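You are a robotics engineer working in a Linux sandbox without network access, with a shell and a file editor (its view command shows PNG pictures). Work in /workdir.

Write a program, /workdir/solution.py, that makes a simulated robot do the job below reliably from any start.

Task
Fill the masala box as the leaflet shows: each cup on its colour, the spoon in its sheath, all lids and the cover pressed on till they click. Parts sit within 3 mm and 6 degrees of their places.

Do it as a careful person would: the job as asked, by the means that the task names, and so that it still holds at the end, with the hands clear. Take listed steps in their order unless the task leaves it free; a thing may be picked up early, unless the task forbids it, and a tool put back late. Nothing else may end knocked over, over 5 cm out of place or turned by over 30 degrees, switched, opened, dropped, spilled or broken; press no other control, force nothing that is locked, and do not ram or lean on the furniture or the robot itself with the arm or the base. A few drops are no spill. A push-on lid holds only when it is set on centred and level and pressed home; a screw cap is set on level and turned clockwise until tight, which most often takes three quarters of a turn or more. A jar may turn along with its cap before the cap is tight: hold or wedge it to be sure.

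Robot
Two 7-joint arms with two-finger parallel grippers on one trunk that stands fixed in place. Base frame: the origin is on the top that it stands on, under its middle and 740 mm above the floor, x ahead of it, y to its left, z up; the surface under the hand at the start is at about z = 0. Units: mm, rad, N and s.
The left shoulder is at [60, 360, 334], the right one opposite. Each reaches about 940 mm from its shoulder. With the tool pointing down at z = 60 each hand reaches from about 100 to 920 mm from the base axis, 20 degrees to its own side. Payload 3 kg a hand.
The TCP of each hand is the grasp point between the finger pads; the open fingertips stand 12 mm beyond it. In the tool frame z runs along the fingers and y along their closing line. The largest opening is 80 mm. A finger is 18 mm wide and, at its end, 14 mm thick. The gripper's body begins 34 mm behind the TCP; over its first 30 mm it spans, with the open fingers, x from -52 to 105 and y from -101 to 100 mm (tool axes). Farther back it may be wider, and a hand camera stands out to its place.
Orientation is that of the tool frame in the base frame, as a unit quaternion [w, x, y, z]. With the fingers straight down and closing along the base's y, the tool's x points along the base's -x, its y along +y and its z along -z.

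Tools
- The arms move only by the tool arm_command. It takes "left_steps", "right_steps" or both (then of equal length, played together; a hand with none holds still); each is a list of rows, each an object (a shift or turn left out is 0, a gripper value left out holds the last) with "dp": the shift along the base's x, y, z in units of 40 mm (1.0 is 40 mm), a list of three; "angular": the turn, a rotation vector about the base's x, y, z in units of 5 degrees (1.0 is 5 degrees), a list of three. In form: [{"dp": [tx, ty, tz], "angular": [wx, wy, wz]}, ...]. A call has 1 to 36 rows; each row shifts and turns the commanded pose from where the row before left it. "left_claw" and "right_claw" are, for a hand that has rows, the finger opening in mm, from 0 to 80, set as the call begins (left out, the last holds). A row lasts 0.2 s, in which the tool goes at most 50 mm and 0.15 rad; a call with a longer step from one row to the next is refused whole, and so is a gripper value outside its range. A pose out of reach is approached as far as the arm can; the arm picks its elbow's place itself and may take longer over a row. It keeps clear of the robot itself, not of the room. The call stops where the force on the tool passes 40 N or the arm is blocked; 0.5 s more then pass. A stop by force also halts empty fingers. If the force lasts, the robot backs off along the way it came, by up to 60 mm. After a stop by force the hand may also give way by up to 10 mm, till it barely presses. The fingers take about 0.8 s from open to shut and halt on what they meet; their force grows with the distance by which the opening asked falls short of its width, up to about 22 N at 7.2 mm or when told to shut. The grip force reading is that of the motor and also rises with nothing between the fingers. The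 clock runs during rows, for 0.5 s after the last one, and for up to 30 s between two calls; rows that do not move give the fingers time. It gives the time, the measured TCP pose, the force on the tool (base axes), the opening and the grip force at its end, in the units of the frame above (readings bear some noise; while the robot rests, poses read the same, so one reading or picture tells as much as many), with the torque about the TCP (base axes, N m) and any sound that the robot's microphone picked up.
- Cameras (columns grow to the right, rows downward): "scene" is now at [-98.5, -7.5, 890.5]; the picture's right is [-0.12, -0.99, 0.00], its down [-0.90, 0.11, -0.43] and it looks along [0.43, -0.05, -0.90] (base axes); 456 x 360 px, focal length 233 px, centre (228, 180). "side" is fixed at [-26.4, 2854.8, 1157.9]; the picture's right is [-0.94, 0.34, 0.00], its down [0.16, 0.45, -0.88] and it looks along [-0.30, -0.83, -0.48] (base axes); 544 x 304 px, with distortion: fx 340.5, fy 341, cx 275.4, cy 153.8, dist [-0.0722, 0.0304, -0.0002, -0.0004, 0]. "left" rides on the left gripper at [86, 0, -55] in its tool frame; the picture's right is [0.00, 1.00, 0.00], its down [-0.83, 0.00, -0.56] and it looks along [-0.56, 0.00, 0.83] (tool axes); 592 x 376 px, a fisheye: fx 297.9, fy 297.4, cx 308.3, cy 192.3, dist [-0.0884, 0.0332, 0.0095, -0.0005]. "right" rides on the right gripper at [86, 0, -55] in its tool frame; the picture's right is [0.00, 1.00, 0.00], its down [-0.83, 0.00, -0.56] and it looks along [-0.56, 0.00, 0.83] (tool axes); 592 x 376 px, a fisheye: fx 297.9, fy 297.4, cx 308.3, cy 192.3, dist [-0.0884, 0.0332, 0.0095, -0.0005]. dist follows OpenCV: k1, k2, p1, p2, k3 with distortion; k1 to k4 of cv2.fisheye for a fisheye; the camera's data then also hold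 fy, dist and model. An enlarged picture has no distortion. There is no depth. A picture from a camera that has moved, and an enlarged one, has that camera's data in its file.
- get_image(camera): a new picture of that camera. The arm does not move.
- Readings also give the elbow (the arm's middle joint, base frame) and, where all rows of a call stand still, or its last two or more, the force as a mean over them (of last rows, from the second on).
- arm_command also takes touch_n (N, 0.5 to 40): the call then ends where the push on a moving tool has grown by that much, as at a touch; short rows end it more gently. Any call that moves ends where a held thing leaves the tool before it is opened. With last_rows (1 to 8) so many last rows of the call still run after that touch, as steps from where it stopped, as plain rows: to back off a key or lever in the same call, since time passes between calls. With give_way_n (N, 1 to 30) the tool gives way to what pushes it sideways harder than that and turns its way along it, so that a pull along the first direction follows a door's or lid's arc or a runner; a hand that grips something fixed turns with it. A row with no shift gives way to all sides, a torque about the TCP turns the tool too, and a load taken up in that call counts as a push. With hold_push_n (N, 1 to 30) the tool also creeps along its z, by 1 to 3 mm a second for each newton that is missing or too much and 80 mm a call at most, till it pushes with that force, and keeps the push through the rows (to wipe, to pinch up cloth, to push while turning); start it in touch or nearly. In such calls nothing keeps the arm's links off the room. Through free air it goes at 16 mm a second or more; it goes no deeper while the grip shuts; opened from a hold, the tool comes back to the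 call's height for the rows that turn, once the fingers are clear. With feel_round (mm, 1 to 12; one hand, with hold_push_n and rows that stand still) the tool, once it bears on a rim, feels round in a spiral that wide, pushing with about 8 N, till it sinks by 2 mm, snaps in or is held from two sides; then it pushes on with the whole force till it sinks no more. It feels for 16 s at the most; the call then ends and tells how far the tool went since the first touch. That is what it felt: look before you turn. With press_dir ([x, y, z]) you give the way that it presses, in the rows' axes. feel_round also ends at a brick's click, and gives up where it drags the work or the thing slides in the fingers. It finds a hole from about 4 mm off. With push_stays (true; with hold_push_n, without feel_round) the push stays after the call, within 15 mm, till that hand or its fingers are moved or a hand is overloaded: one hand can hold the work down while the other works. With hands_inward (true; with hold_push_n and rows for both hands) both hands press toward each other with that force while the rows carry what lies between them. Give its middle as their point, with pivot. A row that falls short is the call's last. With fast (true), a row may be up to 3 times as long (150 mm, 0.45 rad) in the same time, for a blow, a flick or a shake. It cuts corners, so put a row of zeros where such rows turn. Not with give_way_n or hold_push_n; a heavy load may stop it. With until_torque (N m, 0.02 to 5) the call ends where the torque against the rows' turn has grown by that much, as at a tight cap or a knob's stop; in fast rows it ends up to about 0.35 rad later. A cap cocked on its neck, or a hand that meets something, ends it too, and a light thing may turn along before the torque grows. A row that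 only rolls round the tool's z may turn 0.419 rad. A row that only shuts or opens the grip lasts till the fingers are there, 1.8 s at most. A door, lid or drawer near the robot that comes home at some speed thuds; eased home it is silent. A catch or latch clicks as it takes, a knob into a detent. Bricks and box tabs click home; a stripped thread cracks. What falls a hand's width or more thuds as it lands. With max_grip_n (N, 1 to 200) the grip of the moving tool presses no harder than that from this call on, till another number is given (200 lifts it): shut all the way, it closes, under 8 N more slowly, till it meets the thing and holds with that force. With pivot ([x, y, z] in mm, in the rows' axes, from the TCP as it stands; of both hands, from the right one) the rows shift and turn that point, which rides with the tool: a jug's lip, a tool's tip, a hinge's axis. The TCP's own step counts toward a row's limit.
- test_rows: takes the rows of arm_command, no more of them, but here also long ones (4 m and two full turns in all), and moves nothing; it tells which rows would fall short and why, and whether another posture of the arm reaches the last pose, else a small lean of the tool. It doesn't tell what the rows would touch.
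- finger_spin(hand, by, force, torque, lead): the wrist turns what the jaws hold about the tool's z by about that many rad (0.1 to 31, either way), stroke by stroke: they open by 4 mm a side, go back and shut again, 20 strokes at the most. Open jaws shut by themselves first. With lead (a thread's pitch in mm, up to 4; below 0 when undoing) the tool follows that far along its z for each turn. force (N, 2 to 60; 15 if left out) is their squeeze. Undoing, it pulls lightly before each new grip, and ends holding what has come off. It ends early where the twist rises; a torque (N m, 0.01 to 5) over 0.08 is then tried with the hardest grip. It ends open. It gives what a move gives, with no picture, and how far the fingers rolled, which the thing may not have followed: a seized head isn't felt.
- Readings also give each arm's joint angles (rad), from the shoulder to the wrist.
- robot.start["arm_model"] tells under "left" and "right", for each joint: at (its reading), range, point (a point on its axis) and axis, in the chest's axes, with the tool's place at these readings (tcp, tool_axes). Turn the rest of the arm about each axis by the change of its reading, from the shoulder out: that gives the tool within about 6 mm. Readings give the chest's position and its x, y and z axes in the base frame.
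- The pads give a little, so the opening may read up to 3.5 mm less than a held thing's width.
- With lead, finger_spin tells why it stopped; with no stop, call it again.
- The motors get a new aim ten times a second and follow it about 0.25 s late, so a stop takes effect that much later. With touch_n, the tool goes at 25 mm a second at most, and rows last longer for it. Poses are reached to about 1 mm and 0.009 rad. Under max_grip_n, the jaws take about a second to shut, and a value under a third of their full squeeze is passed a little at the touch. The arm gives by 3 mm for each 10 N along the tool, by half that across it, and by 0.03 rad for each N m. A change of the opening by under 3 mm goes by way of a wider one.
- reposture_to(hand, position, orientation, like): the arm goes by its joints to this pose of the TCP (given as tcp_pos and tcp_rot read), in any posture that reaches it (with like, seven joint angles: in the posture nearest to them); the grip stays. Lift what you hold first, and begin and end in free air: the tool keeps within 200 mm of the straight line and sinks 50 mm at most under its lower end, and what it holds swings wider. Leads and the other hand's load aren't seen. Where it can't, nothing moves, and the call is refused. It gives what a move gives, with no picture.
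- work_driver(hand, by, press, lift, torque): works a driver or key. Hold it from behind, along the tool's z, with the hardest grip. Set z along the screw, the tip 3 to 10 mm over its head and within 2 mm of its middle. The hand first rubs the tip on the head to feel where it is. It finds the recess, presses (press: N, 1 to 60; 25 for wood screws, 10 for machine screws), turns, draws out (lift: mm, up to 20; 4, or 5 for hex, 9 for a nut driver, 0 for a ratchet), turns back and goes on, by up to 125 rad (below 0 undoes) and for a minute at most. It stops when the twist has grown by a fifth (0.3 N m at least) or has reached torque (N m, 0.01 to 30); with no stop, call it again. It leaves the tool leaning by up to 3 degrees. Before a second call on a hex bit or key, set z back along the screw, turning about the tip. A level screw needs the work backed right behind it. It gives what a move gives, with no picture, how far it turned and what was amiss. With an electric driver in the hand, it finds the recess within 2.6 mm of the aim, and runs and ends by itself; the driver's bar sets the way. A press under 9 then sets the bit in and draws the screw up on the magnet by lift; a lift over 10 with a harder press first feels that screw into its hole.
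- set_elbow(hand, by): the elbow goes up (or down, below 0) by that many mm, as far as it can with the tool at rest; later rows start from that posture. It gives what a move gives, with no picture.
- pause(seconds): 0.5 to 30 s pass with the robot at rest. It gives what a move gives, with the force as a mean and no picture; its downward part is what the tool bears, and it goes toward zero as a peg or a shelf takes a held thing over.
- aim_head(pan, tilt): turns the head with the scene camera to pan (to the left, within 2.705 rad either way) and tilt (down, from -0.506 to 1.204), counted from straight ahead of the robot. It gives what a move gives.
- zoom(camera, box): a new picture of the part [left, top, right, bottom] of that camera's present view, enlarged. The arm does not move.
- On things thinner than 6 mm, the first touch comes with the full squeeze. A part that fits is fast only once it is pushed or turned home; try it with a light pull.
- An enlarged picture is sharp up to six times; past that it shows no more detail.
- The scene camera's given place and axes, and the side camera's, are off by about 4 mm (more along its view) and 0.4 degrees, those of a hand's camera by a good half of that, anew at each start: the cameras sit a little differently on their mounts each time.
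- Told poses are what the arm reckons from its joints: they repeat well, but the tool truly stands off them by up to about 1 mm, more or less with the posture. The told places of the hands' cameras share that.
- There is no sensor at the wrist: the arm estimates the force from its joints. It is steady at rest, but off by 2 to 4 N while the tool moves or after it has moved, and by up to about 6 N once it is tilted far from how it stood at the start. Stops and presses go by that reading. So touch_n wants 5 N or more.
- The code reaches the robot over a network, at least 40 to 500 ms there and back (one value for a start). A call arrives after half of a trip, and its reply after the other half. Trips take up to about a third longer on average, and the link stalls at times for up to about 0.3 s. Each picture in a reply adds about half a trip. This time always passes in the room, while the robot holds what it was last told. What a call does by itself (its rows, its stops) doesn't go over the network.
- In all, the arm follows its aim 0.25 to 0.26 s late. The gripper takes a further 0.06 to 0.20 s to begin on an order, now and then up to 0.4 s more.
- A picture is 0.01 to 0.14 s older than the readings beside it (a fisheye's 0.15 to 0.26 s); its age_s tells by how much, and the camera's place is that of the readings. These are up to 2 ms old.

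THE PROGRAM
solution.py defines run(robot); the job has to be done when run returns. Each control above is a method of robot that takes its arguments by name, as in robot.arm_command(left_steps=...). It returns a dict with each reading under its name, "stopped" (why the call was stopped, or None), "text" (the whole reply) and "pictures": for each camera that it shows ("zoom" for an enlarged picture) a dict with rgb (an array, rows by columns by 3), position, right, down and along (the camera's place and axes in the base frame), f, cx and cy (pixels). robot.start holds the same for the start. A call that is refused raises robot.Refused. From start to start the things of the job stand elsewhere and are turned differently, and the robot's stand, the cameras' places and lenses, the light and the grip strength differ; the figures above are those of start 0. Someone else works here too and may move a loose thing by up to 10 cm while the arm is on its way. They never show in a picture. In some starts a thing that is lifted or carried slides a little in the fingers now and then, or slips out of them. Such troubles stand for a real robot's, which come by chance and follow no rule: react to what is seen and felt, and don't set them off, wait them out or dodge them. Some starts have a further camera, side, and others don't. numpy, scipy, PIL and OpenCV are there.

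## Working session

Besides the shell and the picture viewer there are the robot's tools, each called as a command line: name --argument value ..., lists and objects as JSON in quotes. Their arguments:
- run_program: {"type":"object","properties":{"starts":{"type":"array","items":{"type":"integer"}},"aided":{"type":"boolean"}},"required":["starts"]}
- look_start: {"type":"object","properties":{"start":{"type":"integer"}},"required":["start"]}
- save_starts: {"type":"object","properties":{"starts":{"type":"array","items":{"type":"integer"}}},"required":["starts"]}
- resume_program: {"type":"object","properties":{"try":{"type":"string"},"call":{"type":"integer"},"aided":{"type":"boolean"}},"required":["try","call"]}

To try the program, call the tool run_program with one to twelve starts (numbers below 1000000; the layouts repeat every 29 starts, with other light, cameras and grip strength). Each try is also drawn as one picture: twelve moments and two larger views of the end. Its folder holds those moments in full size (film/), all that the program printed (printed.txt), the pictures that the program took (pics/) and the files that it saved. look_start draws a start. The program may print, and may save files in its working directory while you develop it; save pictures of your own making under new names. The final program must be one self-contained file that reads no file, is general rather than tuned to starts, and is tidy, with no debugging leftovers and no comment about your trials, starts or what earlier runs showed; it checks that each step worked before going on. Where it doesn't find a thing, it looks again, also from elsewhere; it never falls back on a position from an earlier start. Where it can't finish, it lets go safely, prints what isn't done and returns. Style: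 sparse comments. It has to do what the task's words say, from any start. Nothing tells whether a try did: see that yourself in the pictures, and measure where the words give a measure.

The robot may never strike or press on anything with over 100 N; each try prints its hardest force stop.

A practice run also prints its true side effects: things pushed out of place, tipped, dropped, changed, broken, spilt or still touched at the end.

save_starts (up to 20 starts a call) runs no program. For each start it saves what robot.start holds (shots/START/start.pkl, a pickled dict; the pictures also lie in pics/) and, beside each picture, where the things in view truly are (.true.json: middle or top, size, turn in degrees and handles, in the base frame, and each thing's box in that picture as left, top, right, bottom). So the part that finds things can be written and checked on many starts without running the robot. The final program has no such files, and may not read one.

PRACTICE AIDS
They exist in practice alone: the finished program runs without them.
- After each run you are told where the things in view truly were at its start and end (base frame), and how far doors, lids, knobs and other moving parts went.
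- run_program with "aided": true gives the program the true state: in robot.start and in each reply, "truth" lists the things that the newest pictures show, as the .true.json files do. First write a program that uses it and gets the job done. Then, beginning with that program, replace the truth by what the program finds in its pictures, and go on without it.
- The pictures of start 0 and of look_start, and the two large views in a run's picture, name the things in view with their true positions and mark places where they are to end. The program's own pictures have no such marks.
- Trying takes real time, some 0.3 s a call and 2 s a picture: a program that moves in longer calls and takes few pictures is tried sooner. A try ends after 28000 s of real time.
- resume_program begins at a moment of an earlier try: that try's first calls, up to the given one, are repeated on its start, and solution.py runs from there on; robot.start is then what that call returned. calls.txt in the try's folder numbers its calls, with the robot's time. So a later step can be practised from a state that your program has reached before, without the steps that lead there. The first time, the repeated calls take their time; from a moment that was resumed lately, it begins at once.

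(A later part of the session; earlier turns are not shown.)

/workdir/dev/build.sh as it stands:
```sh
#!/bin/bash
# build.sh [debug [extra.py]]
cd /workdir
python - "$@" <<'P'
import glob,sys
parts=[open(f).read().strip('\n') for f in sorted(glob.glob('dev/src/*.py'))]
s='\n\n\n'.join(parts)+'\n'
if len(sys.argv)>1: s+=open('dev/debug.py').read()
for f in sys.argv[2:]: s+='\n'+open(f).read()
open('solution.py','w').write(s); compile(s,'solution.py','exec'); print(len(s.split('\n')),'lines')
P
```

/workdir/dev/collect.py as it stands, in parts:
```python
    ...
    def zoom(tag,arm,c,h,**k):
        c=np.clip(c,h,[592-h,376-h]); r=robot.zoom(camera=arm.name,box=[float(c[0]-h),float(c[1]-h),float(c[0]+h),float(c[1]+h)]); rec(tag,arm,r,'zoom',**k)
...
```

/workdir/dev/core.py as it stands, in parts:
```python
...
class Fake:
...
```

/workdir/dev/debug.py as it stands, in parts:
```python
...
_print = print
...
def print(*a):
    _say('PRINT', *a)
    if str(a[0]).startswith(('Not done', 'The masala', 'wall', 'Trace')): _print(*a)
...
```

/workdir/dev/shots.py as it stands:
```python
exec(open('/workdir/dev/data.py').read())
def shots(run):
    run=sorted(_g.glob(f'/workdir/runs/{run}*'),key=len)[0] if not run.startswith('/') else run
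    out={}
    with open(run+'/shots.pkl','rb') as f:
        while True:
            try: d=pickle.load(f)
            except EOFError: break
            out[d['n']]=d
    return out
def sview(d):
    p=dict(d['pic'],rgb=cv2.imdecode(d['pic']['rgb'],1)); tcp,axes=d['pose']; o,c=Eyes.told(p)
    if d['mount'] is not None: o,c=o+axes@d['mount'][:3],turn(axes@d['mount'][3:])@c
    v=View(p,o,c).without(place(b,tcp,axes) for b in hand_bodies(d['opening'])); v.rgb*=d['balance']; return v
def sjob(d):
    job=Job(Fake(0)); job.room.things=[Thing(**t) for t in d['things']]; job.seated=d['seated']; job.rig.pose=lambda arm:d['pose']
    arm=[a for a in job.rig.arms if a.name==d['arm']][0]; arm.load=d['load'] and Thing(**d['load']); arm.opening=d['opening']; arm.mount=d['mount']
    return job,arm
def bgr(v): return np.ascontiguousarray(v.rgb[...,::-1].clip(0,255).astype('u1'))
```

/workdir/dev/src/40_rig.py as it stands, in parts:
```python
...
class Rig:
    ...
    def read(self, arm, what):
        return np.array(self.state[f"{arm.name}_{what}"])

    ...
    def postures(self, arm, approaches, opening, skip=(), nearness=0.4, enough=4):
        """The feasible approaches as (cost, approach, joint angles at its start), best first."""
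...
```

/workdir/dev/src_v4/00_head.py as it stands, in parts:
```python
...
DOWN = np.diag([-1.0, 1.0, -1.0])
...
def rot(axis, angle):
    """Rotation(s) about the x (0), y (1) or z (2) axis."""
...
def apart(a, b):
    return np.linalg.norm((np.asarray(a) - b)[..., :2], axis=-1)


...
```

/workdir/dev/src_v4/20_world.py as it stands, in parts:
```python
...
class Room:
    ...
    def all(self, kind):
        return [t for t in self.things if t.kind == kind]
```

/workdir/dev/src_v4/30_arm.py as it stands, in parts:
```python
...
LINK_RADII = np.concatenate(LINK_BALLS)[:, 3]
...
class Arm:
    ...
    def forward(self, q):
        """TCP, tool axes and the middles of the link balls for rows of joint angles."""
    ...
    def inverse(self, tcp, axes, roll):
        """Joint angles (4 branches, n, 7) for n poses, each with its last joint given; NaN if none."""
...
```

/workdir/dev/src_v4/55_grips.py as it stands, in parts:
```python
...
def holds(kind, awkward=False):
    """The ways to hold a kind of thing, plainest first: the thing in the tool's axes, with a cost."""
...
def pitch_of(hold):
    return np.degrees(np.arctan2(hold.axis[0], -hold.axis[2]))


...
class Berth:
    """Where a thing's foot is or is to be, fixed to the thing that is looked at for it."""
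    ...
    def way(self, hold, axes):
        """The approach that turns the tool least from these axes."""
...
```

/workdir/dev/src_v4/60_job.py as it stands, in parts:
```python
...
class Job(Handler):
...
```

View /workdir/runs/021_start1007/film.png

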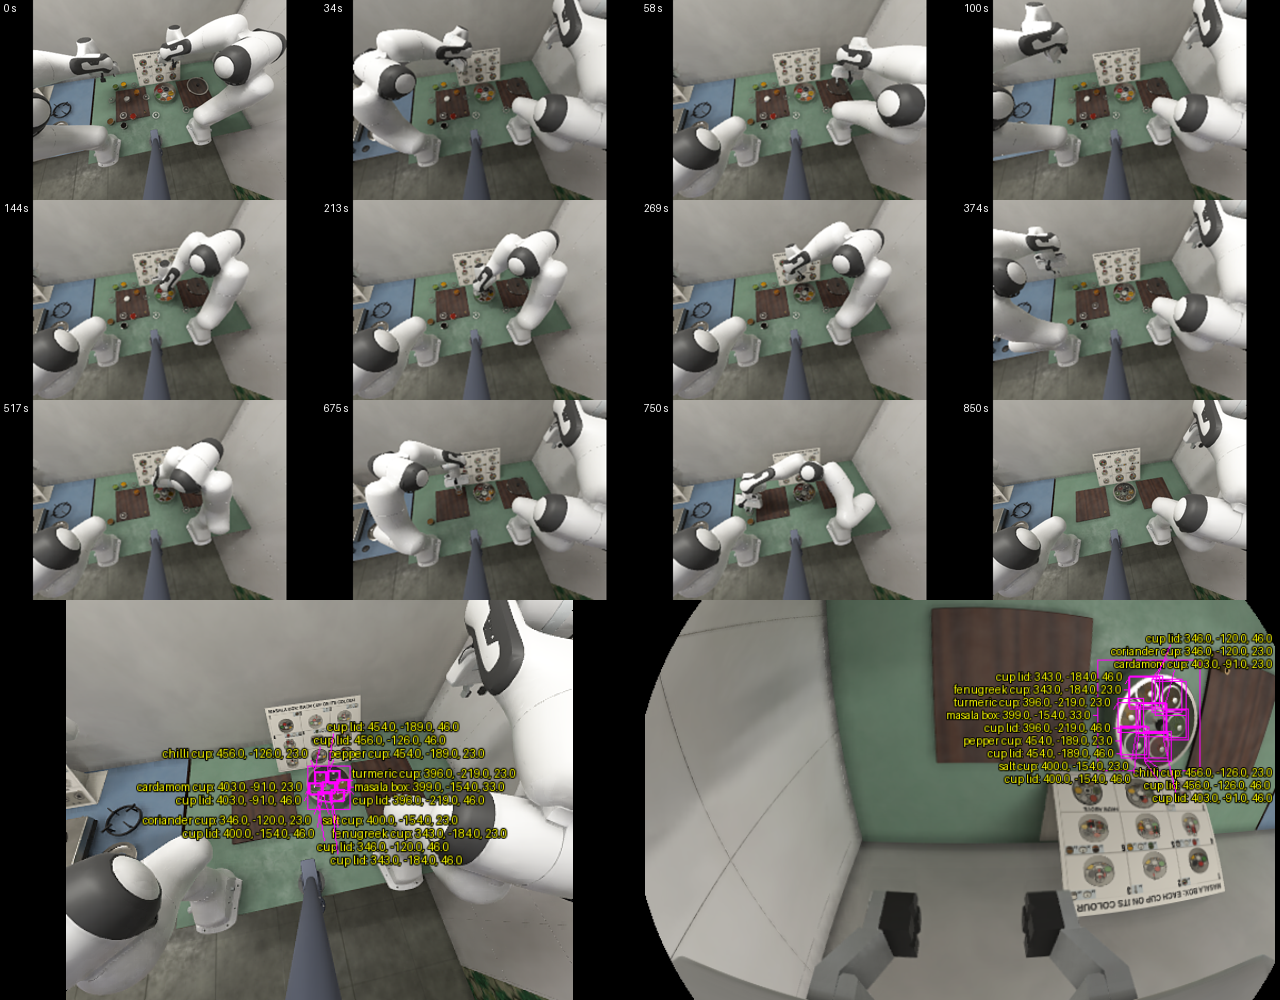

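```bash
cd /workdir; grep "heard" runs/021_start1007/log.txt | cut -c1-200; echo; grep -E "feel_round" runs/021*/log.txt | cut -c1-420; echo; grep -c "hold_push_n': 6" runs/021*/log.txt
```

```text
[130 181]     ! arm_command stopped in row 11 (right hand): TOUCH; the com ['heard: snap']
[164 250]     ! arm_command stopped in row 11 (right hand): TOUCH; the com ['heard: snap']
[309 473]     ! arm_command stopped in row 12 (right hand): TOUCH; the com ['heard: snap']
[362 558]     ! arm_command stopped in row 12 (left hand): TOUCH; the comm ['heard: snap']
[396 610]     ! arm_command  ['heard: snap']
[431 670]     ! arm_command stopped in row 11 (left hand): TOUCH; the comm ['heard: snap']
[488 758]     ! {'hold_push_n': 12, 'press_dir': [-0.0, -0.0, -1.0]} ['heard: snap'] [[228.6, 337.2, 57.1]]
[488 758]     ! arm_command  ['heard: snap']
[542 843]   ! arm_command stopped in row 11 (right hand): TOUCH; the com ['heard: snap']

runs/021_start1001/log.txt:[195 278]     ! {'hold_push_n': 6, 'press_dir': [0, 0, -1], 'feel_round': 3} ['the left tool went since the first touch: [-2.9, 1.4, -3.5]'] [[331.5, -253.9, 58.1]]
runs/021_start1003/log.txt:[146 217]     ! {'hold_push_n': 6, 'press_dir': [0, 0, -1], 'feel_round': 3} ['the left tool went since the first touch: [-2.7, 1.2, -3.1]'] [[363.6, -116.6, 57.9]]
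runs/021_start1006/log.txt:[142 242]     ! {'hold_push_n': 6, 'press_dir': [0, 0, -1], 'feel_round': 3} ['the left tool went since the first touch: [-1.3, -1.2, -4.3]'] [[293.6, -46.9, 58.1]]
runs/021_start1006/log.txt:[321 578]     ! {'hold_push_n': 6, 'press_dir': [0, 0, -1], 'feel_round': 3} ['the left tool went since the first touch: [-3.6, 2.5, -5.0]', 'hardest press of base, trunk or arm so far: 43 N', 'stops so far: 2', 'stopped in row 6 (left hand): it sank and bears again, or is held from two sides; the commanded pose is now the measured one'] [[342.4, -5.6, 59.3]]
runs/021_start1007/log.txt:[140 213]     ! {'hold_push_n': 6, 'press_dir': [0, 0, -1], 'feel_round': 3} ['the right tool went since the first touch: [-0.2, 2.5, -3.6]'] [[400.0, -153.6, 59.4]]
runs/021_start1008/log.txt:[374 566]     ! {'hold_push_n': 6, 'press_dir': [0, 0, -1], 'feel_round': 3} ['the left tool went since the first touch: [-0.5, 0.8, -4.1]'] [[315.6, -211.1, 62.4]]

runs/021_start1001/log.txt:2
runs/021_start1002/log.txt:0
runs/021_start1003/log.txt:2
runs/021_start1004/log.txt:1
runs/021_start1005/log.txt:0
runs/021_start1006/log.txt:4
runs/021_start1007/log.txt:3
runs/021_start1008/log.txt:2
runs/021_start1009/log.txt:2
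runs/021_start1010/log.txt:2
runs/021_start1011/log.txt:1
runs/021_start1012/log.txt:0
```

```bash
cd /workdir; for r in 1001 1003 1006 1007; do echo == $r; grep -E "measure -> <box|set_in|sits|lower.*" runs/021_start$r/log.txt | head -12 | cut -c1-210; done
```

```text
== 1001
[152 198]   lower -> -0.0 way [246.2 -54.3  64.7] lean 11 yaw 1 off [ 0.2 -0.6 -0. ] F [-0.3  0.1  1.2]
[154 202] set_in (left, B<box [ 335.3 -256.1    0. ] t0.0 y104.8 s0.87>)
[158 210]   measure -> <box [ 334.  -256.2   -0.5] t0.0 y105.2 s0.74> 
[161 216]   lower -> 0.7 way [ 313.8 -178.3   56.4] lean 10 yaw 106 off [ 0.4 -1.   0.7] F [0.2 0.1 5.5]
[165 220] sits -> True <spoon [ 312.1 -174.2    4.2] t0.3 y105.0 s0.78> box
[176 236]     lower -> -0.0 way [457.3 241.6  24. ] lean 0 yaw 160 off [-0.5 -0.1 -0. ] F [-0.2 -0.1  1.5]
[185 248]     lower -> -0.0 way [561.6  36.3  54.2] lean 0 yaw 170 off [ 0.2 -0.  -0. ] F [-1.7  0.   2.2]
[186 250]   set_in (left, B<box [ 333.8 -255.9   -0.2] t0.0 y105.2 s0.87>)
[190 253]     measure -> <box [ 335.7 -256.    -0.4] t0.0 y105.1 s0.80> 
[193 260]     lower -> 5.3 way [ 335.  -254.9   57. ] lean 0 yaw 145 off [-0.5  0.3  5.3] F [ 0.7 -0.4  0.1]
[199 285]   sits -> True <capped salt [ 332.5 -255.5    4.7] t0.8 s0.69> box
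[210 303]     lower -> -0.5 way [267.5  59.3  37.9] lean 15 yaw -30 off [ 0.6 -0.5 -0.5] F [0.8 1.  3.1]
== 1003
[101 134]   lower -> -0.1 way [246.2  46.   65.5] lean 10 yaw -1 off [ 0.   0.8 -0.1] F [ 0.6 -0.3 -0.5]
[103 137] set_in (right, B<box [ 365.3 -116.4    0. ] t0.0 y92.2 s0.80>)
[107 142]   measure -> <box [ 365.1 -116.7    0.2] t0.0 y92.2 s0.73> 
[110 148]   lower -> 0.6 way [362.6 -37.   56.8] lean 9 yaw 91 off [0.1 0.3 0.6] F [ 0.  -1.7  2.9]
[114 152] sits -> True <spoon [362.  -30.6   4.8] t0.2 y92.4 s0.69> box
[127 173]     lower -> -0.3 way [397.9  48.7  36. ] lean 0 yaw -70 off [ 0.7  0.1 -0.3] F [0.  0.  0.2]
[136 185]     lower -> 0.6 way [563.  196.2  53.4] lean 1 yaw -60 off [-0.1  0.   0.6] F [ 0.8 -1.4  1.4]
[137 188]   set_in (left, B<box [ 364.7 -116.4    0.2] t0.0 y92.2 s0.80>)
[141 192]     measure -> <box [ 367.6 -117.6    0.3] t0.0 y92.4 s0.61> 
[144 199]     lower -> 4.2 way [ 367.4 -117.5   57. ] lean 1 yaw -68 off [-1.3 -0.3  4.2] F [-1.1  0.6 -0.4]
[150 224]   sits -> True <capped salt [ 363.9 -117.4    5.2] t0.7 s0.72> box
[166 253]     lower -> 0.3 way [374.6 224.6  39. ] lean 30 yaw -10 off [ 0.1 -0.   0.3] F [-0.4  0.7  0.1]
== 1006
[ 97 151]   lower -> 0.0 way [248.  144.4  65.4] lean 10 yaw -1 off [ 0.1 -0.3  0. ] F [-0.3  1.8  2. ]
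[ 99 155] set_in (right, B<box [295.  -45.6   0. ] t0.0 y132.2 s0.86>)
[103 161]   measure -> <box [295.2 -45.5   0.3] t0.0 y132.2 s0.75> 
[106 167]   lower -> 0.4 way [238.9  15.7  56.5] lean 10 yaw 132 off [0.8 0.8 0.4] F [-0.9 -1.7  3.7]
[110 172] sits -> True <spoon [238.6  19.    4.6] t0.4 y132.2 s0.70> box
[123 197]     lower -> 0.2 way [493.4 272.6  36. ] lean 0 yaw -100 off [-0.3  0.3  0.2] F [-0.9 -1.8 -1.7]
[132 209]     lower -> 0.1 way [493.6 169.2  66.4] lean 1 yaw -90 off [0.2 0.3 0.1] F [ 1.4  1.9 -0.7]
[133 212]   set_in (left, B<box [295.  -44.9   0.5] t0.0 y131.9 s0.86>)
[137 216]     measure -> <box [294.9 -44.6  -0. ] t0.0 y132.0 s0.65> 
[140 223]     lower -> 5.8 way [295.  -45.2  57.2] lean 1 yaw -78 off [-0.2 -0.4  5.8] F [ 0.5  2.4 -1.7]
[146 249]   sits -> True <capped salt [293.6 -46.3   4.9] t0.2 s0.70> box
[160 277]     lower -> -0.1 way [413.4 245.1  37.9] lean 15 yaw 10 off [-0.3 -0.2 -0.1] F [-0.6  1.3 -0.2]
== 1007
[ 97 132]   lower -> 0.1 way [246.2  44.6  65. ] lean 10 yaw 0 off [-0.1 -0.   0.1] F [0.5 0.5 2.4]
[ 99 136] set_in (right, B<box [ 400.2 -157.8    0. ] t0.0 y2.5 s0.79>)
[103 142]   measure -> <box [ 400.3 -157.9    0. ] t0.0 y2.5 s0.76> 
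[106 147]   lower -> 0.4 way [ 481.2 -153.8   56.9] lean 9 yaw 3 off [1.  0.4 0.4] F [ 0.3 -0.3  7.2]
[110 152] sits -> True <spoon [ 487.  -153.4    4.5] t0.3 y2.5 s0.63> box
[121 169]     lower -> -0.5 way [400.8  18.3  37.9] lean 15 yaw 50 off [ 0.3 -0.2 -0.5] F [-0.7  0.9  1.1]
[130 181]     lower -> -0.3 way [405.8 189.7  68. ] lean 15 yaw 60 off [-0.2  0.1 -0.3] F [ 1.5 -0.2  1.1]
[131 184]   set_in (right, B<box [ 399.8 -158.     0.3] t0.0 y2.5 s0.79>)
[135 188]     measure -> <box [ 399.4 -156.2    0. ] t0.0 y2.6 s0.74> 
[138 194]     lower -> 4.1 way [ 399.6 -156.1   59.4] lean 14 yaw 32 off [ 0.7 -0.5  4.1] F [0.6 0.3 1.5]
[144 219]   sits -> True <capped salt [ 399.6 -154.2    4. ] t0.5 s0.73> box
[155 237]     lower -> -0.5 way [439.4 335.6  25.9] lean 15 yaw -50 off [-0.6 -0.1 -0.5] F [ 0.5 -0.4  2.7]
```

```bash
cd /workdir; grep -c "hardest" runs/0*/log.txt | grep -v ":0"; grep -n "hardest\|stopped\|blocked" runs/021_start1006/calls.txt | cut -c1-300 | head -20; sed -n 1,5p runs/021_start1006/calls.txt | cut -c1-400; grep -n "!" runs/021_start1006/log.txt | cut -c1-260
```

```text
runs/021_start1006/log.txt:2
1 2.6 s reposture_to
2 4.0 s reposture_to
3 5.3 s pause
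4 5.6 s get_image
5 6.7 s zoom
46:[132 209]     ! arm_command stopped in row 11 (left hand): TOUCH; the comm ['heard: snap']
51:[140 223]     ! arm_command stopped in row 21 (left hand): TOUCH; the comm []
53:[141 225]     ! {'hold_push_n': 6, 'press_dir': [0, 0, -1]} [] [[295.1, -45.8, 62.6]]
54:[142 242]     ! {'hold_push_n': 6, 'press_dir': [0, 0, -1], 'feel_round': 3} ['the left tool went since the first touch: [-1.3, -1.2, -4.3]'] [[293.6, -46.9, 58.1]]
68:[170 292]     ! arm_command stopped in row 11 (right hand): TOUCH; the com ['heard: snap']
73:[178 307]     ! arm_command stopped in row 22 (right hand): TOUCH; the com []
88:[205 356]     ! arm_command stopped in row 11 (left hand): TOUCH; the comm ['heard: snap']
102:[231 406]     ! arm_command stopped in row 4 (left hand): the arm was blocked (forearm on something outside); the commanded pose is now the measured one []
105:[240 420]     ! arm_command stopped in row 4 (left hand): the arm was blocked (forearm on something outside); the commanded pose is now the measured one []
113:[259 453]     ! arm_command stopped in row 10 (left hand): TOUCH; the comm ['heard: snap']
118:[268 469]     ! arm_command stopped in row 14 (left hand): TOUCH; the comm []
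130:[287 502]     ! arm_command stopped in row 22 (left hand): TOUCH; the comm []
145:[311 545]     ! arm_command stopped in row 11 (left hand): TOUCH; the comm ['heard: snap']
150:[319 559]     ! arm_command stopped in row 21 (left hand): TOUCH; the comm []
152:[320 561]     ! {'hold_push_n': 6, 'press_dir': [0, 0, -1]} ['hardest press of base, trunk or arm so far: 43 N', 'stops so far: 2'] [[345.9, -8.3, 64.4]]
153:[321 578]     ! {'hold_push_n': 6, 'press_dir': [0, 0, -1], 'feel_round': 3} ['the left tool went since the first touch: [-3.6, 2.5, -5.0]', 'hardest press of base, trunk or arm so far: 43 N', 'stops so far: 2', 'stopped in row 6 (left hand): it sank and b
154:[321 578]     ! arm_command stopped in row 6 (left hand): it sank and bears again, or is held from two sides; the commanded pose is now the measured one []
168:[348 626]     ! arm_command  ['heard: snap']
173:[356 641]     ! arm_command stopped in row 22 (right hand): TOUCH; the com []
192:[393 708]       ! arm_command stopped in row 18 (right hand): TOUCH; the com []
204:[413 740]     ! arm_command stopped in row 11 (right hand): TOUCH; the com ['heard: snap']
209:[421 757]     ! arm_command stopped in row 22 (right hand): TOUCH; the com []
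222:[445 800]   ! arm_command stopped in row 12 (left hand): TOUCH; the comm ['heard: snap']
```

```bash
cd /workdir; sed -n 88,118p runs/021_start1006/log.txt | cut -c1-220; sed -n 1,28p runs/021_start1006/log.txt | cut -c1-200; grep -l "blocked" runs/0*/log.txt; grep -h "blocked" runs/01[6-9]*/log.txt | cut -c1-160
```

```text
[205 356]     ! arm_command stopped in row 11 (left hand): TOUCH; the comm ['heard: snap']
[205 356]     lower -> -0.2 way [533.5 433.4  56.2] lean 15 yaw -0 off [ 0.3  0.5 -0.2] F [0.8 2.  0.9]
[206 359]   set_in (left, B<box [296.4 -46.8  -0. ] t0.0 y127.1 s0.86>)
[210 363]     measure_load -> None [-13.5  -0.1  54.1] ax [13.7 -0.1] s0.68
[210 363]     measure -> <box [294.3 -45.8  -0.1] t0.0 y127.1 s0.90> 
[213 370]     lower -> 0.3 way [286.6  17.9  59.6] lean 14 yaw -83 off [0.7 0.1 0.3] F [2.4 0.9 4. ]
[214 372]     grip -> 22.6 
[217 376]   sits -> True <capped pepper [287.   17.9   4.2] t0.1 s0.84> box
[217 376] fill (cardamom)
[220 382]   inspect -> None left <cup cardamom [237.9 433.7   0.5] t0.0 s0.79>
[220 382]   choose -> (left, <lid [-18.6   0.   20. ] t130.0 s0.00>, <lid [ 178.  -250.     0.1] t4.5 s0.52>) pitch 50
[220 382]   pick (left, <lid [-18.6   0.   20. ] t130.0 s0.00>, <lid [ 178.  -250.     0.1] t4.5 s0.52>)
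[221 387]     grip -> 29.6 
[228 401]     measure -> <lid [ 172.5 -248.8   -0.2] t0.0 s0.77> 
[231 406]     ! arm_command stopped in row 4 (left hand): the arm was blocked (forearm on something outside); the commanded pose is now the measured one []
[231 406]     lower -> 25.0 way [ 172.5 -245.4   26.9] lean 50 yaw 90 off [ 0.3 -1.6 25. ] F [-0.4  0.6 -3.1]
[237 416]     measure -> <lid [ 172.6 -248.9   -0.3] t0.0 s0.72> 
[240 420]     ! arm_command stopped in row 4 (left hand): the arm was blocked (forearm on something outside); the commanded pose is now the measured one []
[240 420]     lower -> 25.0 way [ 174.3 -245.9   26.8] lean 50 yaw 60 off [ 2.1 -2.4 25. ] F [-0.8  1.7 -3. ]
[246 431]     measure -> <lid [ 172.6 -249.    -0.5] t0.0 s0.71> 
[249 437]     lower -> 0.2 way [ 176.  -249.    26.6] lean 50 yaw -0 off [ 0.3 -0.4  0.2] F [ 2.1 -0.1 -1.1]
[250 438]     grip -> 12.7 
[251 440]   press_on (left, B<cup cardamom [237.9 433.7   0.5] t0.0 s0.79>, 12)
[256 447]     measure_load -> None [-21.7   0.4  20.2] ax [47.5  3.2] s0.53
[256 447]     measure -> <cup cardamom [237.7 434.    0.2] t0.0 s0.71> 
[259 453]     ! arm_command stopped in row 10 (left hand): TOUCH; the comm ['heard: snap']
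[259 453]     lower -> 3.2 way [242.7 434.6  59.3] lean 56 yaw 34 off [-0.1 -0.1  3.2] F [ 1.5  2.1 -2.5]
[260 455]   put_down (left)
[265 463]     measure_load -> None [-49.   -3.8  39.7] ax [46.7  5.6] s0.66
[265 463]     measure -> <spot [450.  55.   0.] t0.0 s0.00> 
[268 469]     ! arm_command stopped in row 14 (left hand): TOUCH; the comm []
[  0   0] survey ()
[ 65  87] survey -> None 
        <box [296.3 -48.   -5.3] t0.0 y132.1 s0.86>
        <cover [ 420.8 -344.1    8.7] t0.8 s0.81>
        <cup chilli [238.2 231.6  11.6] t0.0 s0.76>
        <cup coriander [365.  337.4  12. ] t0.0 s0.73>
        <cup pepper [533.2 439.1  -0.3] t0.0 s0.75>
        <cup salt [498.5 183.3   7. ] t20.6 s0.72>
        <cup cardamom [237.1 438.6  -0.1] t0.0 s0.71>
        <cup fenugreek [324.1 176.4  11.5] t0.0 s0.76>
        <cup turmeric [408.9 160.4  11.8] t0.0 s0.72>
        <lid [205.5 331.2   5.4] t17.3 s0.80>
        <lid [ 265.8 -388.5    0.5] t0.0 s0.63>
        <lid [494.2 278.1  11.5] t0.0 s0.57>
        <lid [412.3 250.7  11.5] t0.0 s0.56>
        <lid [374.1 447.7  -0.5] t0.0 s0.54>
        <lid [ 178.  -250.     0.1] t4.5 s0.52>
        <lid [ 306.  -519.7   -0.3] t0.0 s0.49>
        <holder [250.9 150.   12. ] t0.0 s0.64>
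        <spoon [250.9 150.   12. ] t0.0 y0.0 s0.64> -690.0 745.0 [ 550. -275.  175.]
[ 77 112] calibrate -> None left [ 1.1 -3.9 -0.9] [ 1.9 -1.1  0.8]
[ 89 136] calibrate -> None right [ 3.2  2.1 -4.6] [-0.5 -0.3 -0.5]
[ 89 136] choose -> (right, <spoon [ 4.3  0.  53.1] t170.0 y180.0 s0.00>, <spoon [250.9 150.   12. ] t0.0 y0.0 s0.64>) pitch -10
[ 89 136] pick (right, <spoon [ 4.3  0.  53.1] t170.0 y180.0 s0.00>, <spoon [250.9 150.   12. ] t0.0 y0.0 s0.64>)
[ 90 139]   grip -> 28.3 
[ 94 145]   measure -> <spoon [252.9 144.6  12.4] t0.3 y-0.6 s0.59> 
[ 97 151]   lower -> 0.0 way [248.  144.4  65.4] lean 10 yaw -1 off [ 0.1 -0.3  0. ] F [-0.3  1.8  2. ]
[ 98 152]   grip -> 16.0 
runs/014_start4/log.txt
runs/019_start295/log.txt
runs/020_start401/log.txt
runs/020_start404/log.txt
runs/020_start405/log.txt
runs/020_start408/log.txt
runs/020_start410/log.txt
runs/021_start1006/log.txt
[283 446]     ! arm_command stopped in row 5 (left hand): the arm was blocked (arm near the robot's body); the commanded pose is now the measured one []
```

```bash
cd /workdir; cat > dev/t42.py <<'P'
exec(open('/workdir/dev/shots.py').read())
S=shots('021_start1006')
for n in (228,237,246):
    d=S[n]; job,arm=sjob(d); job.room.right_wall=-690; job.room.back_wall=745; job.room.leaflet=(550,-275,175)
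    lid=min(job.room.all('lid'),key=lambda t:apart(t.pos,[175,-249,0]))
    hold=[h for h,c in holds('lid') if round(pitch_of(h))==50][0]
    b=Berth(lid); way=b.way(hold,d['pose'][1])
    f=job.rig.postures(arm,[way],30,b.skip,0)
    for c,w,q in f:
        tcp,axes,balls=arm.forward(q)
        print(n,'cost',c,'q',q,'tcp',tcp,'told',d['pose'][0])
        qe=arm.inverse(w.gate[None],w.axes[None],q[6:7])[:,0]; qe=qe[np.nanargmin(np.abs(qe-q).max(1))]
        print(np.c_[arm.forward(qe)[2][0],LINK_RADII].round(0))
P
python dev/t42.py
```

```text
228 cost 3.4278003772778654 q [-0.02  1.18  1.15  2.23 -2.43  0.45 -1.84] tcp [[ 180.92 -200.15  101.04]] told [ 181.2 -200.1  100.9]
[[  89.  413.  334.   62.]
 [  31.  308.  334.   62.]
 [ 140.  317.  375.   62.]
 [ 220.  273.  416.   62.]
 [ 327.  170.  381.   60.]
 [ 265.  136.  466.   60.]
 [ 270.   35.  358.   60.]
 [ 224.    2.  310.   58.]
 [ 188.    7.  217.   50.]
 [ 148.  -13.  162.   50.]
 [ 115.  -39.  133.   55.]
 [  98.  -86.  182.   52.]
 [ 184. -102.  196.   50.]
 [ 182. -145.  155.   47.]]
237 cost 3.3210203086824257 q [ 0.09  1.03  1.16  2.36  0.5  -0.15  1.34] tcp [[ 200.99 -199.42   96.88]] told [ 201.4 -199.6   97.3]
[[  83.  415.  334.   62.]
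 [  36.  305.  334.   62.]
 [ 146.  324.  369.   62.]
 [ 232.  287.  404.   62.]
 [ 349.  201.  357.   60.]
 [ 295.  153.  440.   60.]
 [ 372.   55.  360.   60.]
 [ 358.   -4.  317.   58.]
 [ 313.  -93.  315.   50.]
 [ 292. -155.  285.   50.]
 [ 286. -192.  253.   55.]
 [ 321. -162.  200.   52.]
 [ 253. -108.  185.   50.]
 [ 230. -148.  146.   47.]]
246 cost 2.9264749408888653 q [0.99 0.83 0.13 1.52 0.68 1.34 0.75] tcp [[ 229.61 -249.13   96.84]] told [ 230.1 -248.9   96.8]Traceback (most recent call last):
  File "/workdir/dev/t42.py", line 12, in <module>
    qe=arm.inverse(w.gate[None],w.axes[None],q[6:7])[:,0]; qe=qe[np.nanargmin(np.abs(qe-q).max(1))]
                                                                 ~~~~~~~~~~~~^^^^^^^^^^^^^^^^^^^^^
    raise ValueError("All-NaN slice encountered")
ValueError: All-NaN slice encountered
```

```bash
cd /workdir; ls runs/021_start1006/film; grep -h -B3 "blocked" runs/020*/log.txt runs/014_start4/log.txt | cut -c1-170 | head -60
```

```text
00_0s.png
01_33s.png
02_66s.png
03_89s.png
04_131s.png
05_186s.png
06_269s.png
07_372s.png
08_512s.png
09_610s.png
10_712s.png
11_808s.png
[346 616]   measure -> <lid [ 477.4 -396.1    9.8] t20.2 s0.65>  err [-1.5 -0.9  0. ] tilt 21
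[349 622]   lower -> -0.3 way [ 477.6 -386.6   35.5] lean 10 yaw -99 off [ 0.6 -0.6 -0.1] F [ 1.2 -0.5 -0.1]
[350 623]   grip -> 12.8 
[353 632] ! reposture_to stopped (right hand): the arm was blocked; the commanded pose is now the measured one []
[353 632] PRINT stopped (right hand): the arm was blocked; the commanded pose is now the measured one
--
[353 498] REFUSED right reposture_to was refused: it found no way there; nothing moved [0.08, 0.66, 0.91, 2.43, 2.41, 1.32, -0.65] [0.31, 0.92, 0.69, 2.17, 2.31, 1.87, -1
[355 501] REFUSED right reposture_to was refused: it found no way there; nothing moved [0.28, 0.94, 0.72, 2.17, 2.3, 1.86, -1.17] [0.76, 1.44, 0.27, 1.67, 2.12, 2.97, -2.
[355 501] REFUSED right reposture_to was refused: it found no way there; nothing moved [0.28, 0.94, 0.72, 2.17, 2.3, 1.86, -1.17] [0.52, 1.19, 0.49, 1.92, 2.21, 2.41, -1.
[356 502] ! reposture_to stopped (right hand): the arm was blocked (hand on something outside); the commanded pose is now the measured one []
[356 502] PRINT stopped (right hand): the arm was blocked (hand on something outside); the commanded pose is now the measured one
--
[219 316]   measure -> <lid [ 203.2 -214.9   -0.5] t0.0 s0.71>  err [-0.8 -0.9 -0.5] tilt 0
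[222 321]   lower -> 0.7 way [ 203.2 -214.9   25.9] lean 15 yaw -10 off [ 0.4 -0.1  0.7] F [-0.2 -2.3  0.9]
[223 322]   grip -> 12.5 
[226 331] ! reposture_to stopped (left hand): the arm was blocked; the commanded pose is now the measured one []
[226 331] PRINT stopped (left hand): the arm was blocked; the commanded pose is now the measured one
--
[286 474]   grip -> 12.9 
[288 480] REFUSED right reposture_to was refused: it found no way there; nothing moved [1.14, -0.26, -0.11, 2.87, -0.09, 1.23, -0.03] [0.62, 1.24, 0.59, 1.98, -0.34, 2.61
[289 482] REFUSED right reposture_to was refused: it found no way there; nothing moved [0.88, 0.49, 0.24, 2.42, -0.22, 1.92, 0.34] [0.62, 1.24, 0.59, 1.98, -0.34, 2.61, 0
[290 484] ! reposture_to stopped (right hand): the arm was blocked (hand on something outside); the commanded pose is now the measured one []
[290 484] PRINT stopped (right hand): the arm was blocked (hand on something outside); the commanded pose is now the measured one
--
[290 483]   measure -> <lid [260.8 352.1  -0.3] t0.0 s0.75>  err [ 0.8  0.1 -0.3] tilt 0
[293 488]   lower -> -0.5 way [260.8 352.1  27. ] lean 30 yaw -30 off [ 0.  -0.7 -0.5] F [0.7 0.4 1.1]
[294 490]   grip -> 12.2 
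[297 498] ! reposture_to stopped (right hand): the arm was blocked; the commanded pose is now the measured one []
[297 498] PRINT stopped (right hand): the arm was blocked; the commanded pose is now the measured one
--
[355 598]   grip -> 12.5 
[358 605] REFUSED right reposture_to was refused: it found no way there; nothing moved [0.52, 0.64, 0.74, 1.76, -0.42, 1.64, 0.13] [0.96, 1.31, 0.53, 1.7, -2.43, 2.82, -0
[359 608] REFUSED right reposture_to was refused: it found no way there; nothing moved [0.71, 1.0, 0.67, 1.72, -1.45, 2.26, -0.33] [0.96, 1.31, 0.53, 1.7, -2.43, 2.82, -0
[360 610] ! reposture_to stopped (right hand): the arm was blocked (hand on something outside); the commanded pose is now the measured one []
[360 610] PRINT stopped (right hand): the arm was blocked (hand on something outside); the commanded pose is now the measured one
--
[319 554]     search (left, <lid [259.8 351.2   0. ] t1.5 s0.74>)
[325 568]     ! test_rows  ["left hand would fall short: row 4 (row 4: the arm can't take that pose from this posture; short by 17.0 mm and 0.0 rad; another posture of th
[329 571]     measure -> <lid [260.  350.2  -0.2] t0.0 s0.55>  err [ 0.  -1.8 -0.2] tilt 0
[330 574]     ! arm_command stopped in row 5 (left hand): the arm was blocked (arm near the robot's body); the commanded pose is now the measured one []
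```

```bash
cd /workdir; sed -i 's/q\[6:7\])/q[6:7]*arm.sign[6])/' dev/t42.py; python dev/t42.py
```

```text
228 cost 3.4278003772778654 q [-0.02  1.18  1.15  2.23 -2.43  0.45 -1.84] tcp [[ 180.92 -200.15  101.04]] told [ 181.2 -200.1  100.9]
[[  70.  419.  334.   62.]
 [  50.  301.  334.   62.]
 [ 155.  345.  361.   62.]
 [ 250.  329.  388.   62.]
 [ 376.  262.  334.   60.]
 [ 342.  214.  427.   60.]
 [ 383.  115.  325.   60.]
 [ 352.   61.  285.   58.]
 [ 336.  -38.  283.   50.]
 [ 310.  -99.  255.   50.]
 [ 288. -132.  225.   55.]
 [ 268.  -85.  177.   52.]
 [ 184. -102.  196.   50.]
 [ 182. -145.  155.   47.]]
237 cost 3.3210203086824257 q [ 0.09  1.03  1.16  2.36  0.5  -0.15  1.34] tcp [[ 200.99 -199.42   96.88]] told [ 201.4 -199.6   97.3]
[[  77.  418.  334.   62.]
 [  43.  303.  334.   62.]
 [ 148.  334.  374.   62.]
 [ 236.  308.  413.   62.]
 [ 359.  225.  379.   60.]
 [ 307.  184.  467.   60.]
 [ 327.   81.  363.   60.]
 [ 285.   38.  319.   58.]
 [ 247.   32.  227.   50.]
 [ 209.    1.  174.   50.]
 [ 181.  -31.  148.   55.]
 [ 173.  -77.  200.   52.]
 [ 253. -108.  185.   50.]
 [ 230. -148.  146.   47.]]
246 cost 2.9264749408888653 q [0.99 0.83 0.13 1.52 0.68 1.34 0.75] tcp [[ 229.61 -249.13   96.84]] told [ 230.1 -248.9   96.8]
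[[ 110.  393.  334.   62.]
 [  10.  327.  334.   62.]
 [ 102.  297.  399.   62.]
 [ 144.  234.  464.   62.]
 [ 255.  129.  468.   60.]
 [ 157.   83.  488.   60.]
 [ 256.  -17.  444.   60.]
 [ 266.  -64.  388.   58.]
 [ 304.  -70.  295.   50.]
 [ 320. -103.  234.   50.]
 [ 324. -138.  198.   55.]
 [ 293. -190.  234.   52.]
 [ 335. -250.  185.   50.]
 [ 289. -249.  146.   47.]]
```

```bash
cd /workdir; cp solution.py dev/good_021.py; sed -n 226,241p runs/021_start1006/calls.txt; cat > solution.py <<'P'
import numpy as np, cv2
def run(robot):
    print(robot.start['text'])
    for cam in ('scene','side','right','left'):
        try:
            p=robot.get_image(camera=cam)['pictures'][cam]; cv2.imwrite(f'my_{cam}.png',p['rgb'][...,::-1])
        except Exception as e: print(e)
    p=robot.zoom(camera='scene',box=[150,100,350,300])['pictures']['zoom']; cv2.imwrite('my_zoom.png',p['rgb'][...,::-1])
P
```

```text
226 399.8 s test_rows
227 401.1 s pause
228 401.4 s zoom
229 402.3 s test_rows
230 404.1 s arm_command
231 405.6 s arm_command
232 407.6 s arm_command
233 411.4 s reposture_to
234 414.4 s reposture_to
235 414.7 s test_rows
236 416.0 s pause
237 416.3 s zoom
238 417.1 s test_rows
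239 418.9 s arm_command
240 420.5 s arm_command
241 422.5 s arm_command
```

resume_program --try "021_start1006" --call 231

```text
start 1006: the program ran to its end; ended at 408 s after 5 calls; force stops 0; side effects: dabba lid is still touched; picture: runs/022_start1006/film.png
truly, at the start (base frame, mm): masala box middle [294.0, -45.0, 33.0], turned 42.0 degrees; salt cup middle [494.0, 169.0, 31.0], turned -173.0 degrees; turmeric cup middle [408.0, 155.0, 31.0], turned -90.0 degrees; pepper cup middle [534.0, 434.0, 19.0], turned -50.0 degrees; chilli cup middle [238.0, 226.0, 31.0], turned -45.0 degrees; cardamom cup middle [238.0, 434.0, 19.0], turned 176.0 degrees; coriander cup middle [365.0, 333.0, 31.0], turned -69.0 degrees; fenugreek cup middle [324.0, 170.0, 31.0], turned -105.0 degrees; cup lid middle [375.0, 443.0, 12.0], turned -38.0 degrees; cup lid middle [412.0, 246.0, 24.0], turned 175.0 degrees; cup lid middle [203.0, 326.0, 20.0], turned -87.0 degrees; cup lid middle [494.0, 273.0, 24.0], turned 0.0 degrees; cup lid middle [174.0, -249.0, 12.0], turned 7.0 degrees; cup lid middle [265.0, -385.0, 24.0], turned 104.0 degrees; cup lid middle [300.0, -522.0, 12.0], turned 74.0 degrees; window cover middle [418.0, -345.0, 30.0], turned -90.0 degrees
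truly, at the end (base frame, mm): masala box middle [295.0, -46.0, 33.0], turned 37.0 degrees; salt cup middle [294.0, -47.0, 23.0], turned -156.0 degrees; turmeric cup middle [408.0, 155.0, 31.0], turned -90.0 degrees; chilli cup middle [236.0, -22.0, 23.0], turned -88.0 degrees; cardamom cup middle [238.0, 434.0, 19.0], turned 176.0 degrees; coriander cup middle [365.0, 333.0, 31.0], turned -70.0 degrees; fenugreek cup middle [324.0, 170.0, 31.0], turned -105.0 degrees; cup lid middle [287.0, 18.0, 46.0], turned -151.0 degrees; cup lid middle [236.0, -23.0, 46.0], turned 143.0 degrees; cup lid middle [203.0, 326.0, 20.0], turned -87.0 degrees; cup lid middle [294.0, -47.0, 46.0], turned 26.0 degrees; cup lid middle [174.0, -249.0, 12.0], turned 7.0 degrees; cup lid middle [265.0, -385.0, 24.0], turned 104.0 degrees; cup lid middle [300.0, -522.0, 12.0], turned 74.0 degrees; window cover middle [418.0, -345.0, 30.0], turned -90.0 degrees; cover board middle [372.0, -345.0, 6.0], turned -90.0 degrees
time: 405.6
left_tcp_pos: [172.7, -247.1, 52.1]
left_tcp_rot: [-0.301, -0.638, 0.64, -0.303]
left_wrist_force: [-0.4, 0.6, -3.1]
left_moment: [-0.48, 0.02, 0.11]
left_width: 29.6
left_grip_force: 0.0
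left_joint angles: [0.126, 1.353, 1.091, 2.053, -2.663, 0.487, -1.747]
left_elbow: [365.0, 248.0, 364.8]
right_tcp_pos: [330.2, -519.9, 520.1]
right_tcp_rot: [0.001, -0.001, 1.0, 0.0]
right_wrist_force: [0.3, 0.4, -0.9]
right_moment: [-0.29, -0.04, -0.1]
right_width: 22.4
right_grip_force: 0.0
right_joint angles: [-0.536, -0.744, 0.0, 2.257, 0.0, 1.627, -0.538]
right_elbow: [-71.0, -281.9, 623.2]
left joints allow a turn about the tool's z of: [2.443, -4.189]
the left forearm leant on something, up to 40 N
chest position: [-0.1, 0.0, 334.1]
chest axes: [[1.0, 0.0, 0.0001], [0.0, 1.0, 0.0], [-0.0001, 0.0, 1.0]]
head pan, tilt: [0.021, 1.112]
hardest press of base, trunk or arm so far: 36 N
stops so far: 1
stopped in row 4 (left hand): the arm was blocked (forearm on something outside); the commanded pose is now the measured one
```

```bash
cd /workdir; cp dev/good_021.py solution.py; ls runs/022_start1006; python - <<'P'
import cv2,numpy as np
ims=[cv2.imread(f'runs/022_start1006/my_{k}.png') for k in ('zoom','side','right','left')]
ims=[cv2.resize(i,(640,int(640*i.shape[0]/i.shape[1]))) for i in ims if i is not None]
H=max(i.shape[0] for i in ims); ims=[np.pad(i,((0,H-i.shape[0]),(0,0),(0,0))) for i in ims]
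while len(ims)<4: ims.append(0*ims[0])
cv2.imwrite('dev/a.png',np.vstack([np.hstack(ims[:2]),np.hstack(ims[2:])]))
exec(open('/workdir/dev/core.py').read())
job=Job(Fake(0)); arm=job.rig.arms[0]
t,a,b=arm.forward([0.126, 1.353, 1.091, 2.053, -2.663, 0.487, -1.747]); print(t); print(np.c_[b[0],LINK_RADII].round(0))
P
```

```text
calls.txt
film
film.png
my_left.png
my_right.png
my_scene.png
my_side.png
my_zoom.png
pics
printed.txt
solution.py
[[ 172.   -246.68   51.97]]
[[  67.  420.  334.   62.]
 [  52.  301.  334.   62.]
 [ 157.  348.  356.   62.]
 [ 254.  336.  377.   62.]
 [ 379.  272.  317.   60.]
 [ 351.  224.  413.   60.]
 [ 384.  124.  309.   60.]
 [ 351.   70.  272.   58.]
 [ 324.  -27.  277.   50.]
 [ 294.  -87.  254.   50.]
 [ 271. -121.  225.   55.]
 [ 259.  -77.  172.   52.]
 [ 172.  -87.  184.   50.]
 [ 172. -133.  145.   47.]]
```

View /workdir/dev/a.png

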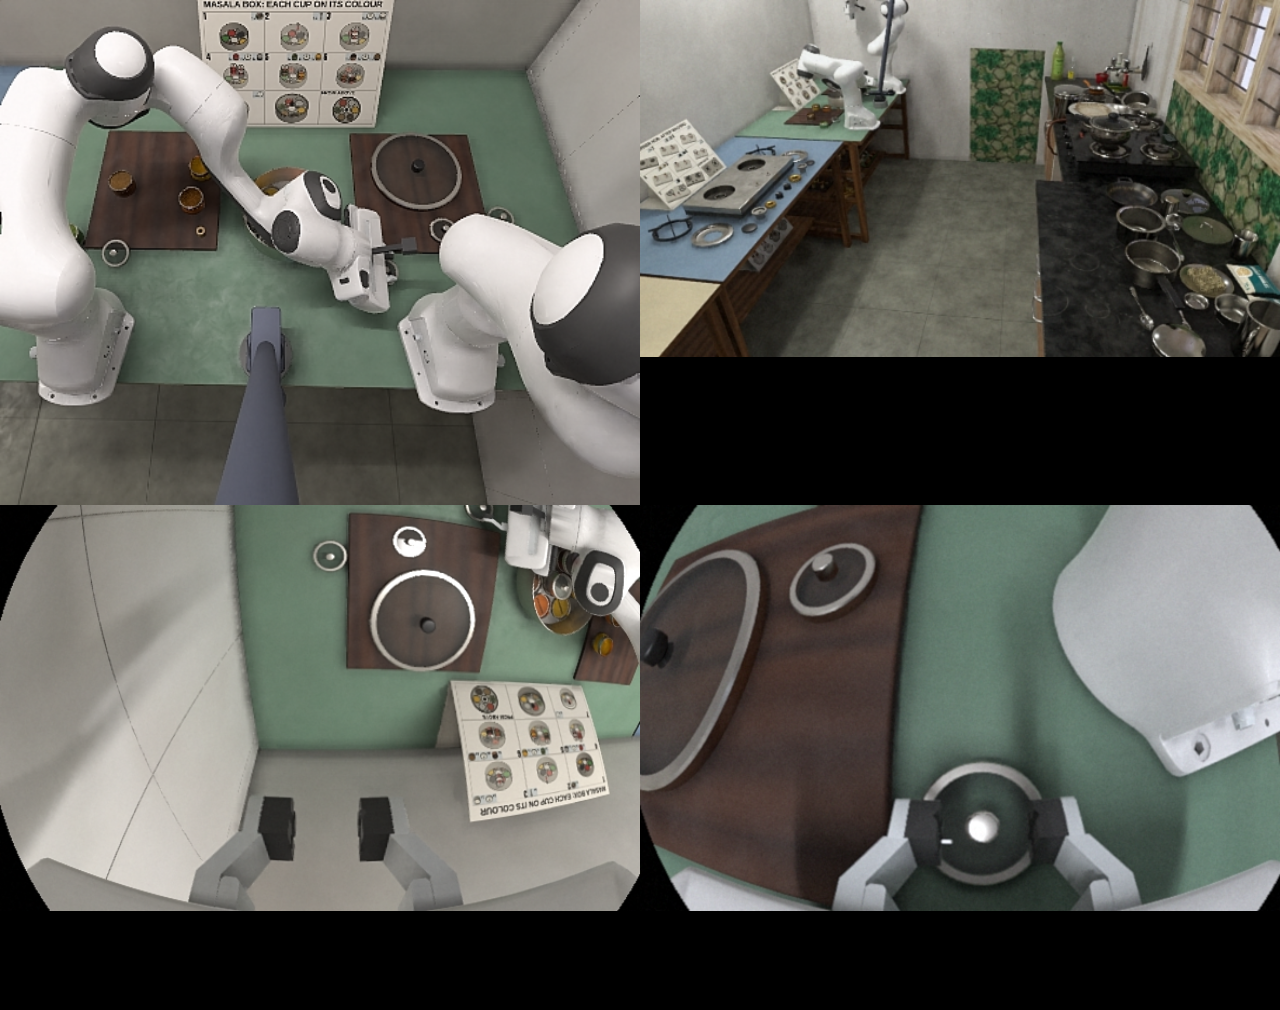

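```bash
cd /workdir; cat > dev/probe2.py <<'P'
def run(robot):
    def say(r,tag): _print(tag, r['left_tcp_pos'], r['left_wrist_force'], [l for l in r['text'].split('\n') if 'lean' in l or 'stopped' in l or 'heard' in l])
    r=robot.start
    for k in range(10):
        r=robot.arm_command(left_steps=[{'dp':[0,0,-2/40]}]); say(r,'down')
        if 'lean' in r['text']: break
    _print(r['left_joint angles'])
    p=robot.zoom(camera='scene',box=[200,150,290,240])['pictures']['zoom']; cv2.imwrite('my_zoom.png',p['rgb'][...,::-1])
    try: p=robot.zoom(camera='side',box=[130,30,230,130])['pictures']['zoom']; cv2.imwrite('my_side.png',p['rgb'][...,::-1])
    except Exception as e: _print(e)
    ax=rot(2,np.radians(-50))@rot(1,np.radians(-25))@DOWN
    r=robot.reposture_to(hand='right',position=[440,-380,200],orientation=np.roll(Rotation.from_matrix(ax).as_quat(),1).tolist())
    robot.pause(seconds=0.5)
    p=robot.get_image(camera='right')['pictures']['right']; cv2.imwrite('my_right.png',p['rgb'][...,::-1])
    p=robot.zoom(camera='right',box=[200,0,420,220])['pictures']['zoom']; cv2.imwrite('my_left.png',p['rgb'][...,::-1])
P
dev/build.sh debug dev/probe2.py
```

```text
1785 lines
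```

resume_program --try "021_start1006" --call 231

```text
start 1006: the program ran to its end; ended at 413 s after 7 calls; force stops 0; side effects: dabba lid is still touched; picture: runs/023_start1006/film.png
truly, at the start (base frame, mm): masala box middle [294.0, -45.0, 33.0], turned 42.0 degrees; salt cup middle [494.0, 169.0, 31.0], turned -173.0 degrees; turmeric cup middle [408.0, 155.0, 31.0], turned -90.0 degrees; pepper cup middle [534.0, 434.0, 19.0], turned -50.0 degrees; chilli cup middle [238.0, 226.0, 31.0], turned -45.0 degrees; cardamom cup middle [238.0, 434.0, 19.0], turned 176.0 degrees; coriander cup middle [365.0, 333.0, 31.0], turned -69.0 degrees; fenugreek cup middle [324.0, 170.0, 31.0], turned -105.0 degrees; cup lid middle [375.0, 443.0, 12.0], turned -38.0 degrees; cup lid middle [412.0, 246.0, 24.0], turned 175.0 degrees; cup lid middle [203.0, 326.0, 20.0], turned -87.0 degrees; cup lid middle [494.0, 273.0, 24.0], turned 0.0 degrees; cup lid middle [174.0, -249.0, 12.0], turned 7.0 degrees; cup lid middle [265.0, -385.0, 24.0], turned 104.0 degrees; cup lid middle [300.0, -522.0, 12.0], turned 74.0 degrees; window cover middle [418.0, -345.0, 30.0], turned -90.0 degrees
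truly, at the end (base frame, mm): masala box middle [295.0, -47.0, 33.0], turned 37.0 degrees; turmeric cup middle [408.0, 155.0, 31.0], turned -90.0 degrees; cardamom cup middle [238.0, 434.0, 19.0], turned 176.0 degrees; coriander cup middle [365.0, 333.0, 31.0], turned -70.0 degrees; fenugreek cup middle [324.0, 170.0, 31.0], turned -105.0 degrees; cup lid middle [203.0, 326.0, 20.0], turned -87.0 degrees; cup lid middle [174.0, -249.0, 12.0], turned 7.0 degrees; cup lid middle [265.0, -385.0, 24.0], turned 104.0 degrees; cup lid middle [300.0, -522.0, 12.0], turned 74.0 degrees; window cover middle [418.0, -345.0, 30.0], turned -90.0 degrees; cover board middle [372.0, -345.0, 6.0], turned -90.0 degrees; masala leaflet middle [644.0, -54.0, 133.0], turned -89.0 degrees
down [172.4, -247.5, 52.0] [-1.4, 0.4, -4.3] ['the left forearm leant on something, up to 36 N']
[0.126, 1.354, 1.091, 2.053, -2.669, 0.489, -1.744]
```

```bash
cd /workdir; cp dev/good_021.py solution.py; python - <<'P'
import cv2,numpy as np
ims=[cv2.imread(f'runs/023_start1006/my_{k}.png') for k in ('zoom','side','right','left')]
ims=[cv2.resize(i,(600,int(600*i.shape[0]/i.shape[1]))) for i in ims if i is not None]
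H=max(i.shape[0] for i in ims); ims=[np.pad(i,((0,H-i.shape[0]),(0,0),(0,0))) for i in ims]
while len(ims)<4: ims.append(0*ims[0])
cv2.imwrite('dev/a.png',np.vstack([np.hstack(ims[:2]),np.hstack(ims[2:])]))
P
```

```text
(no output)
```

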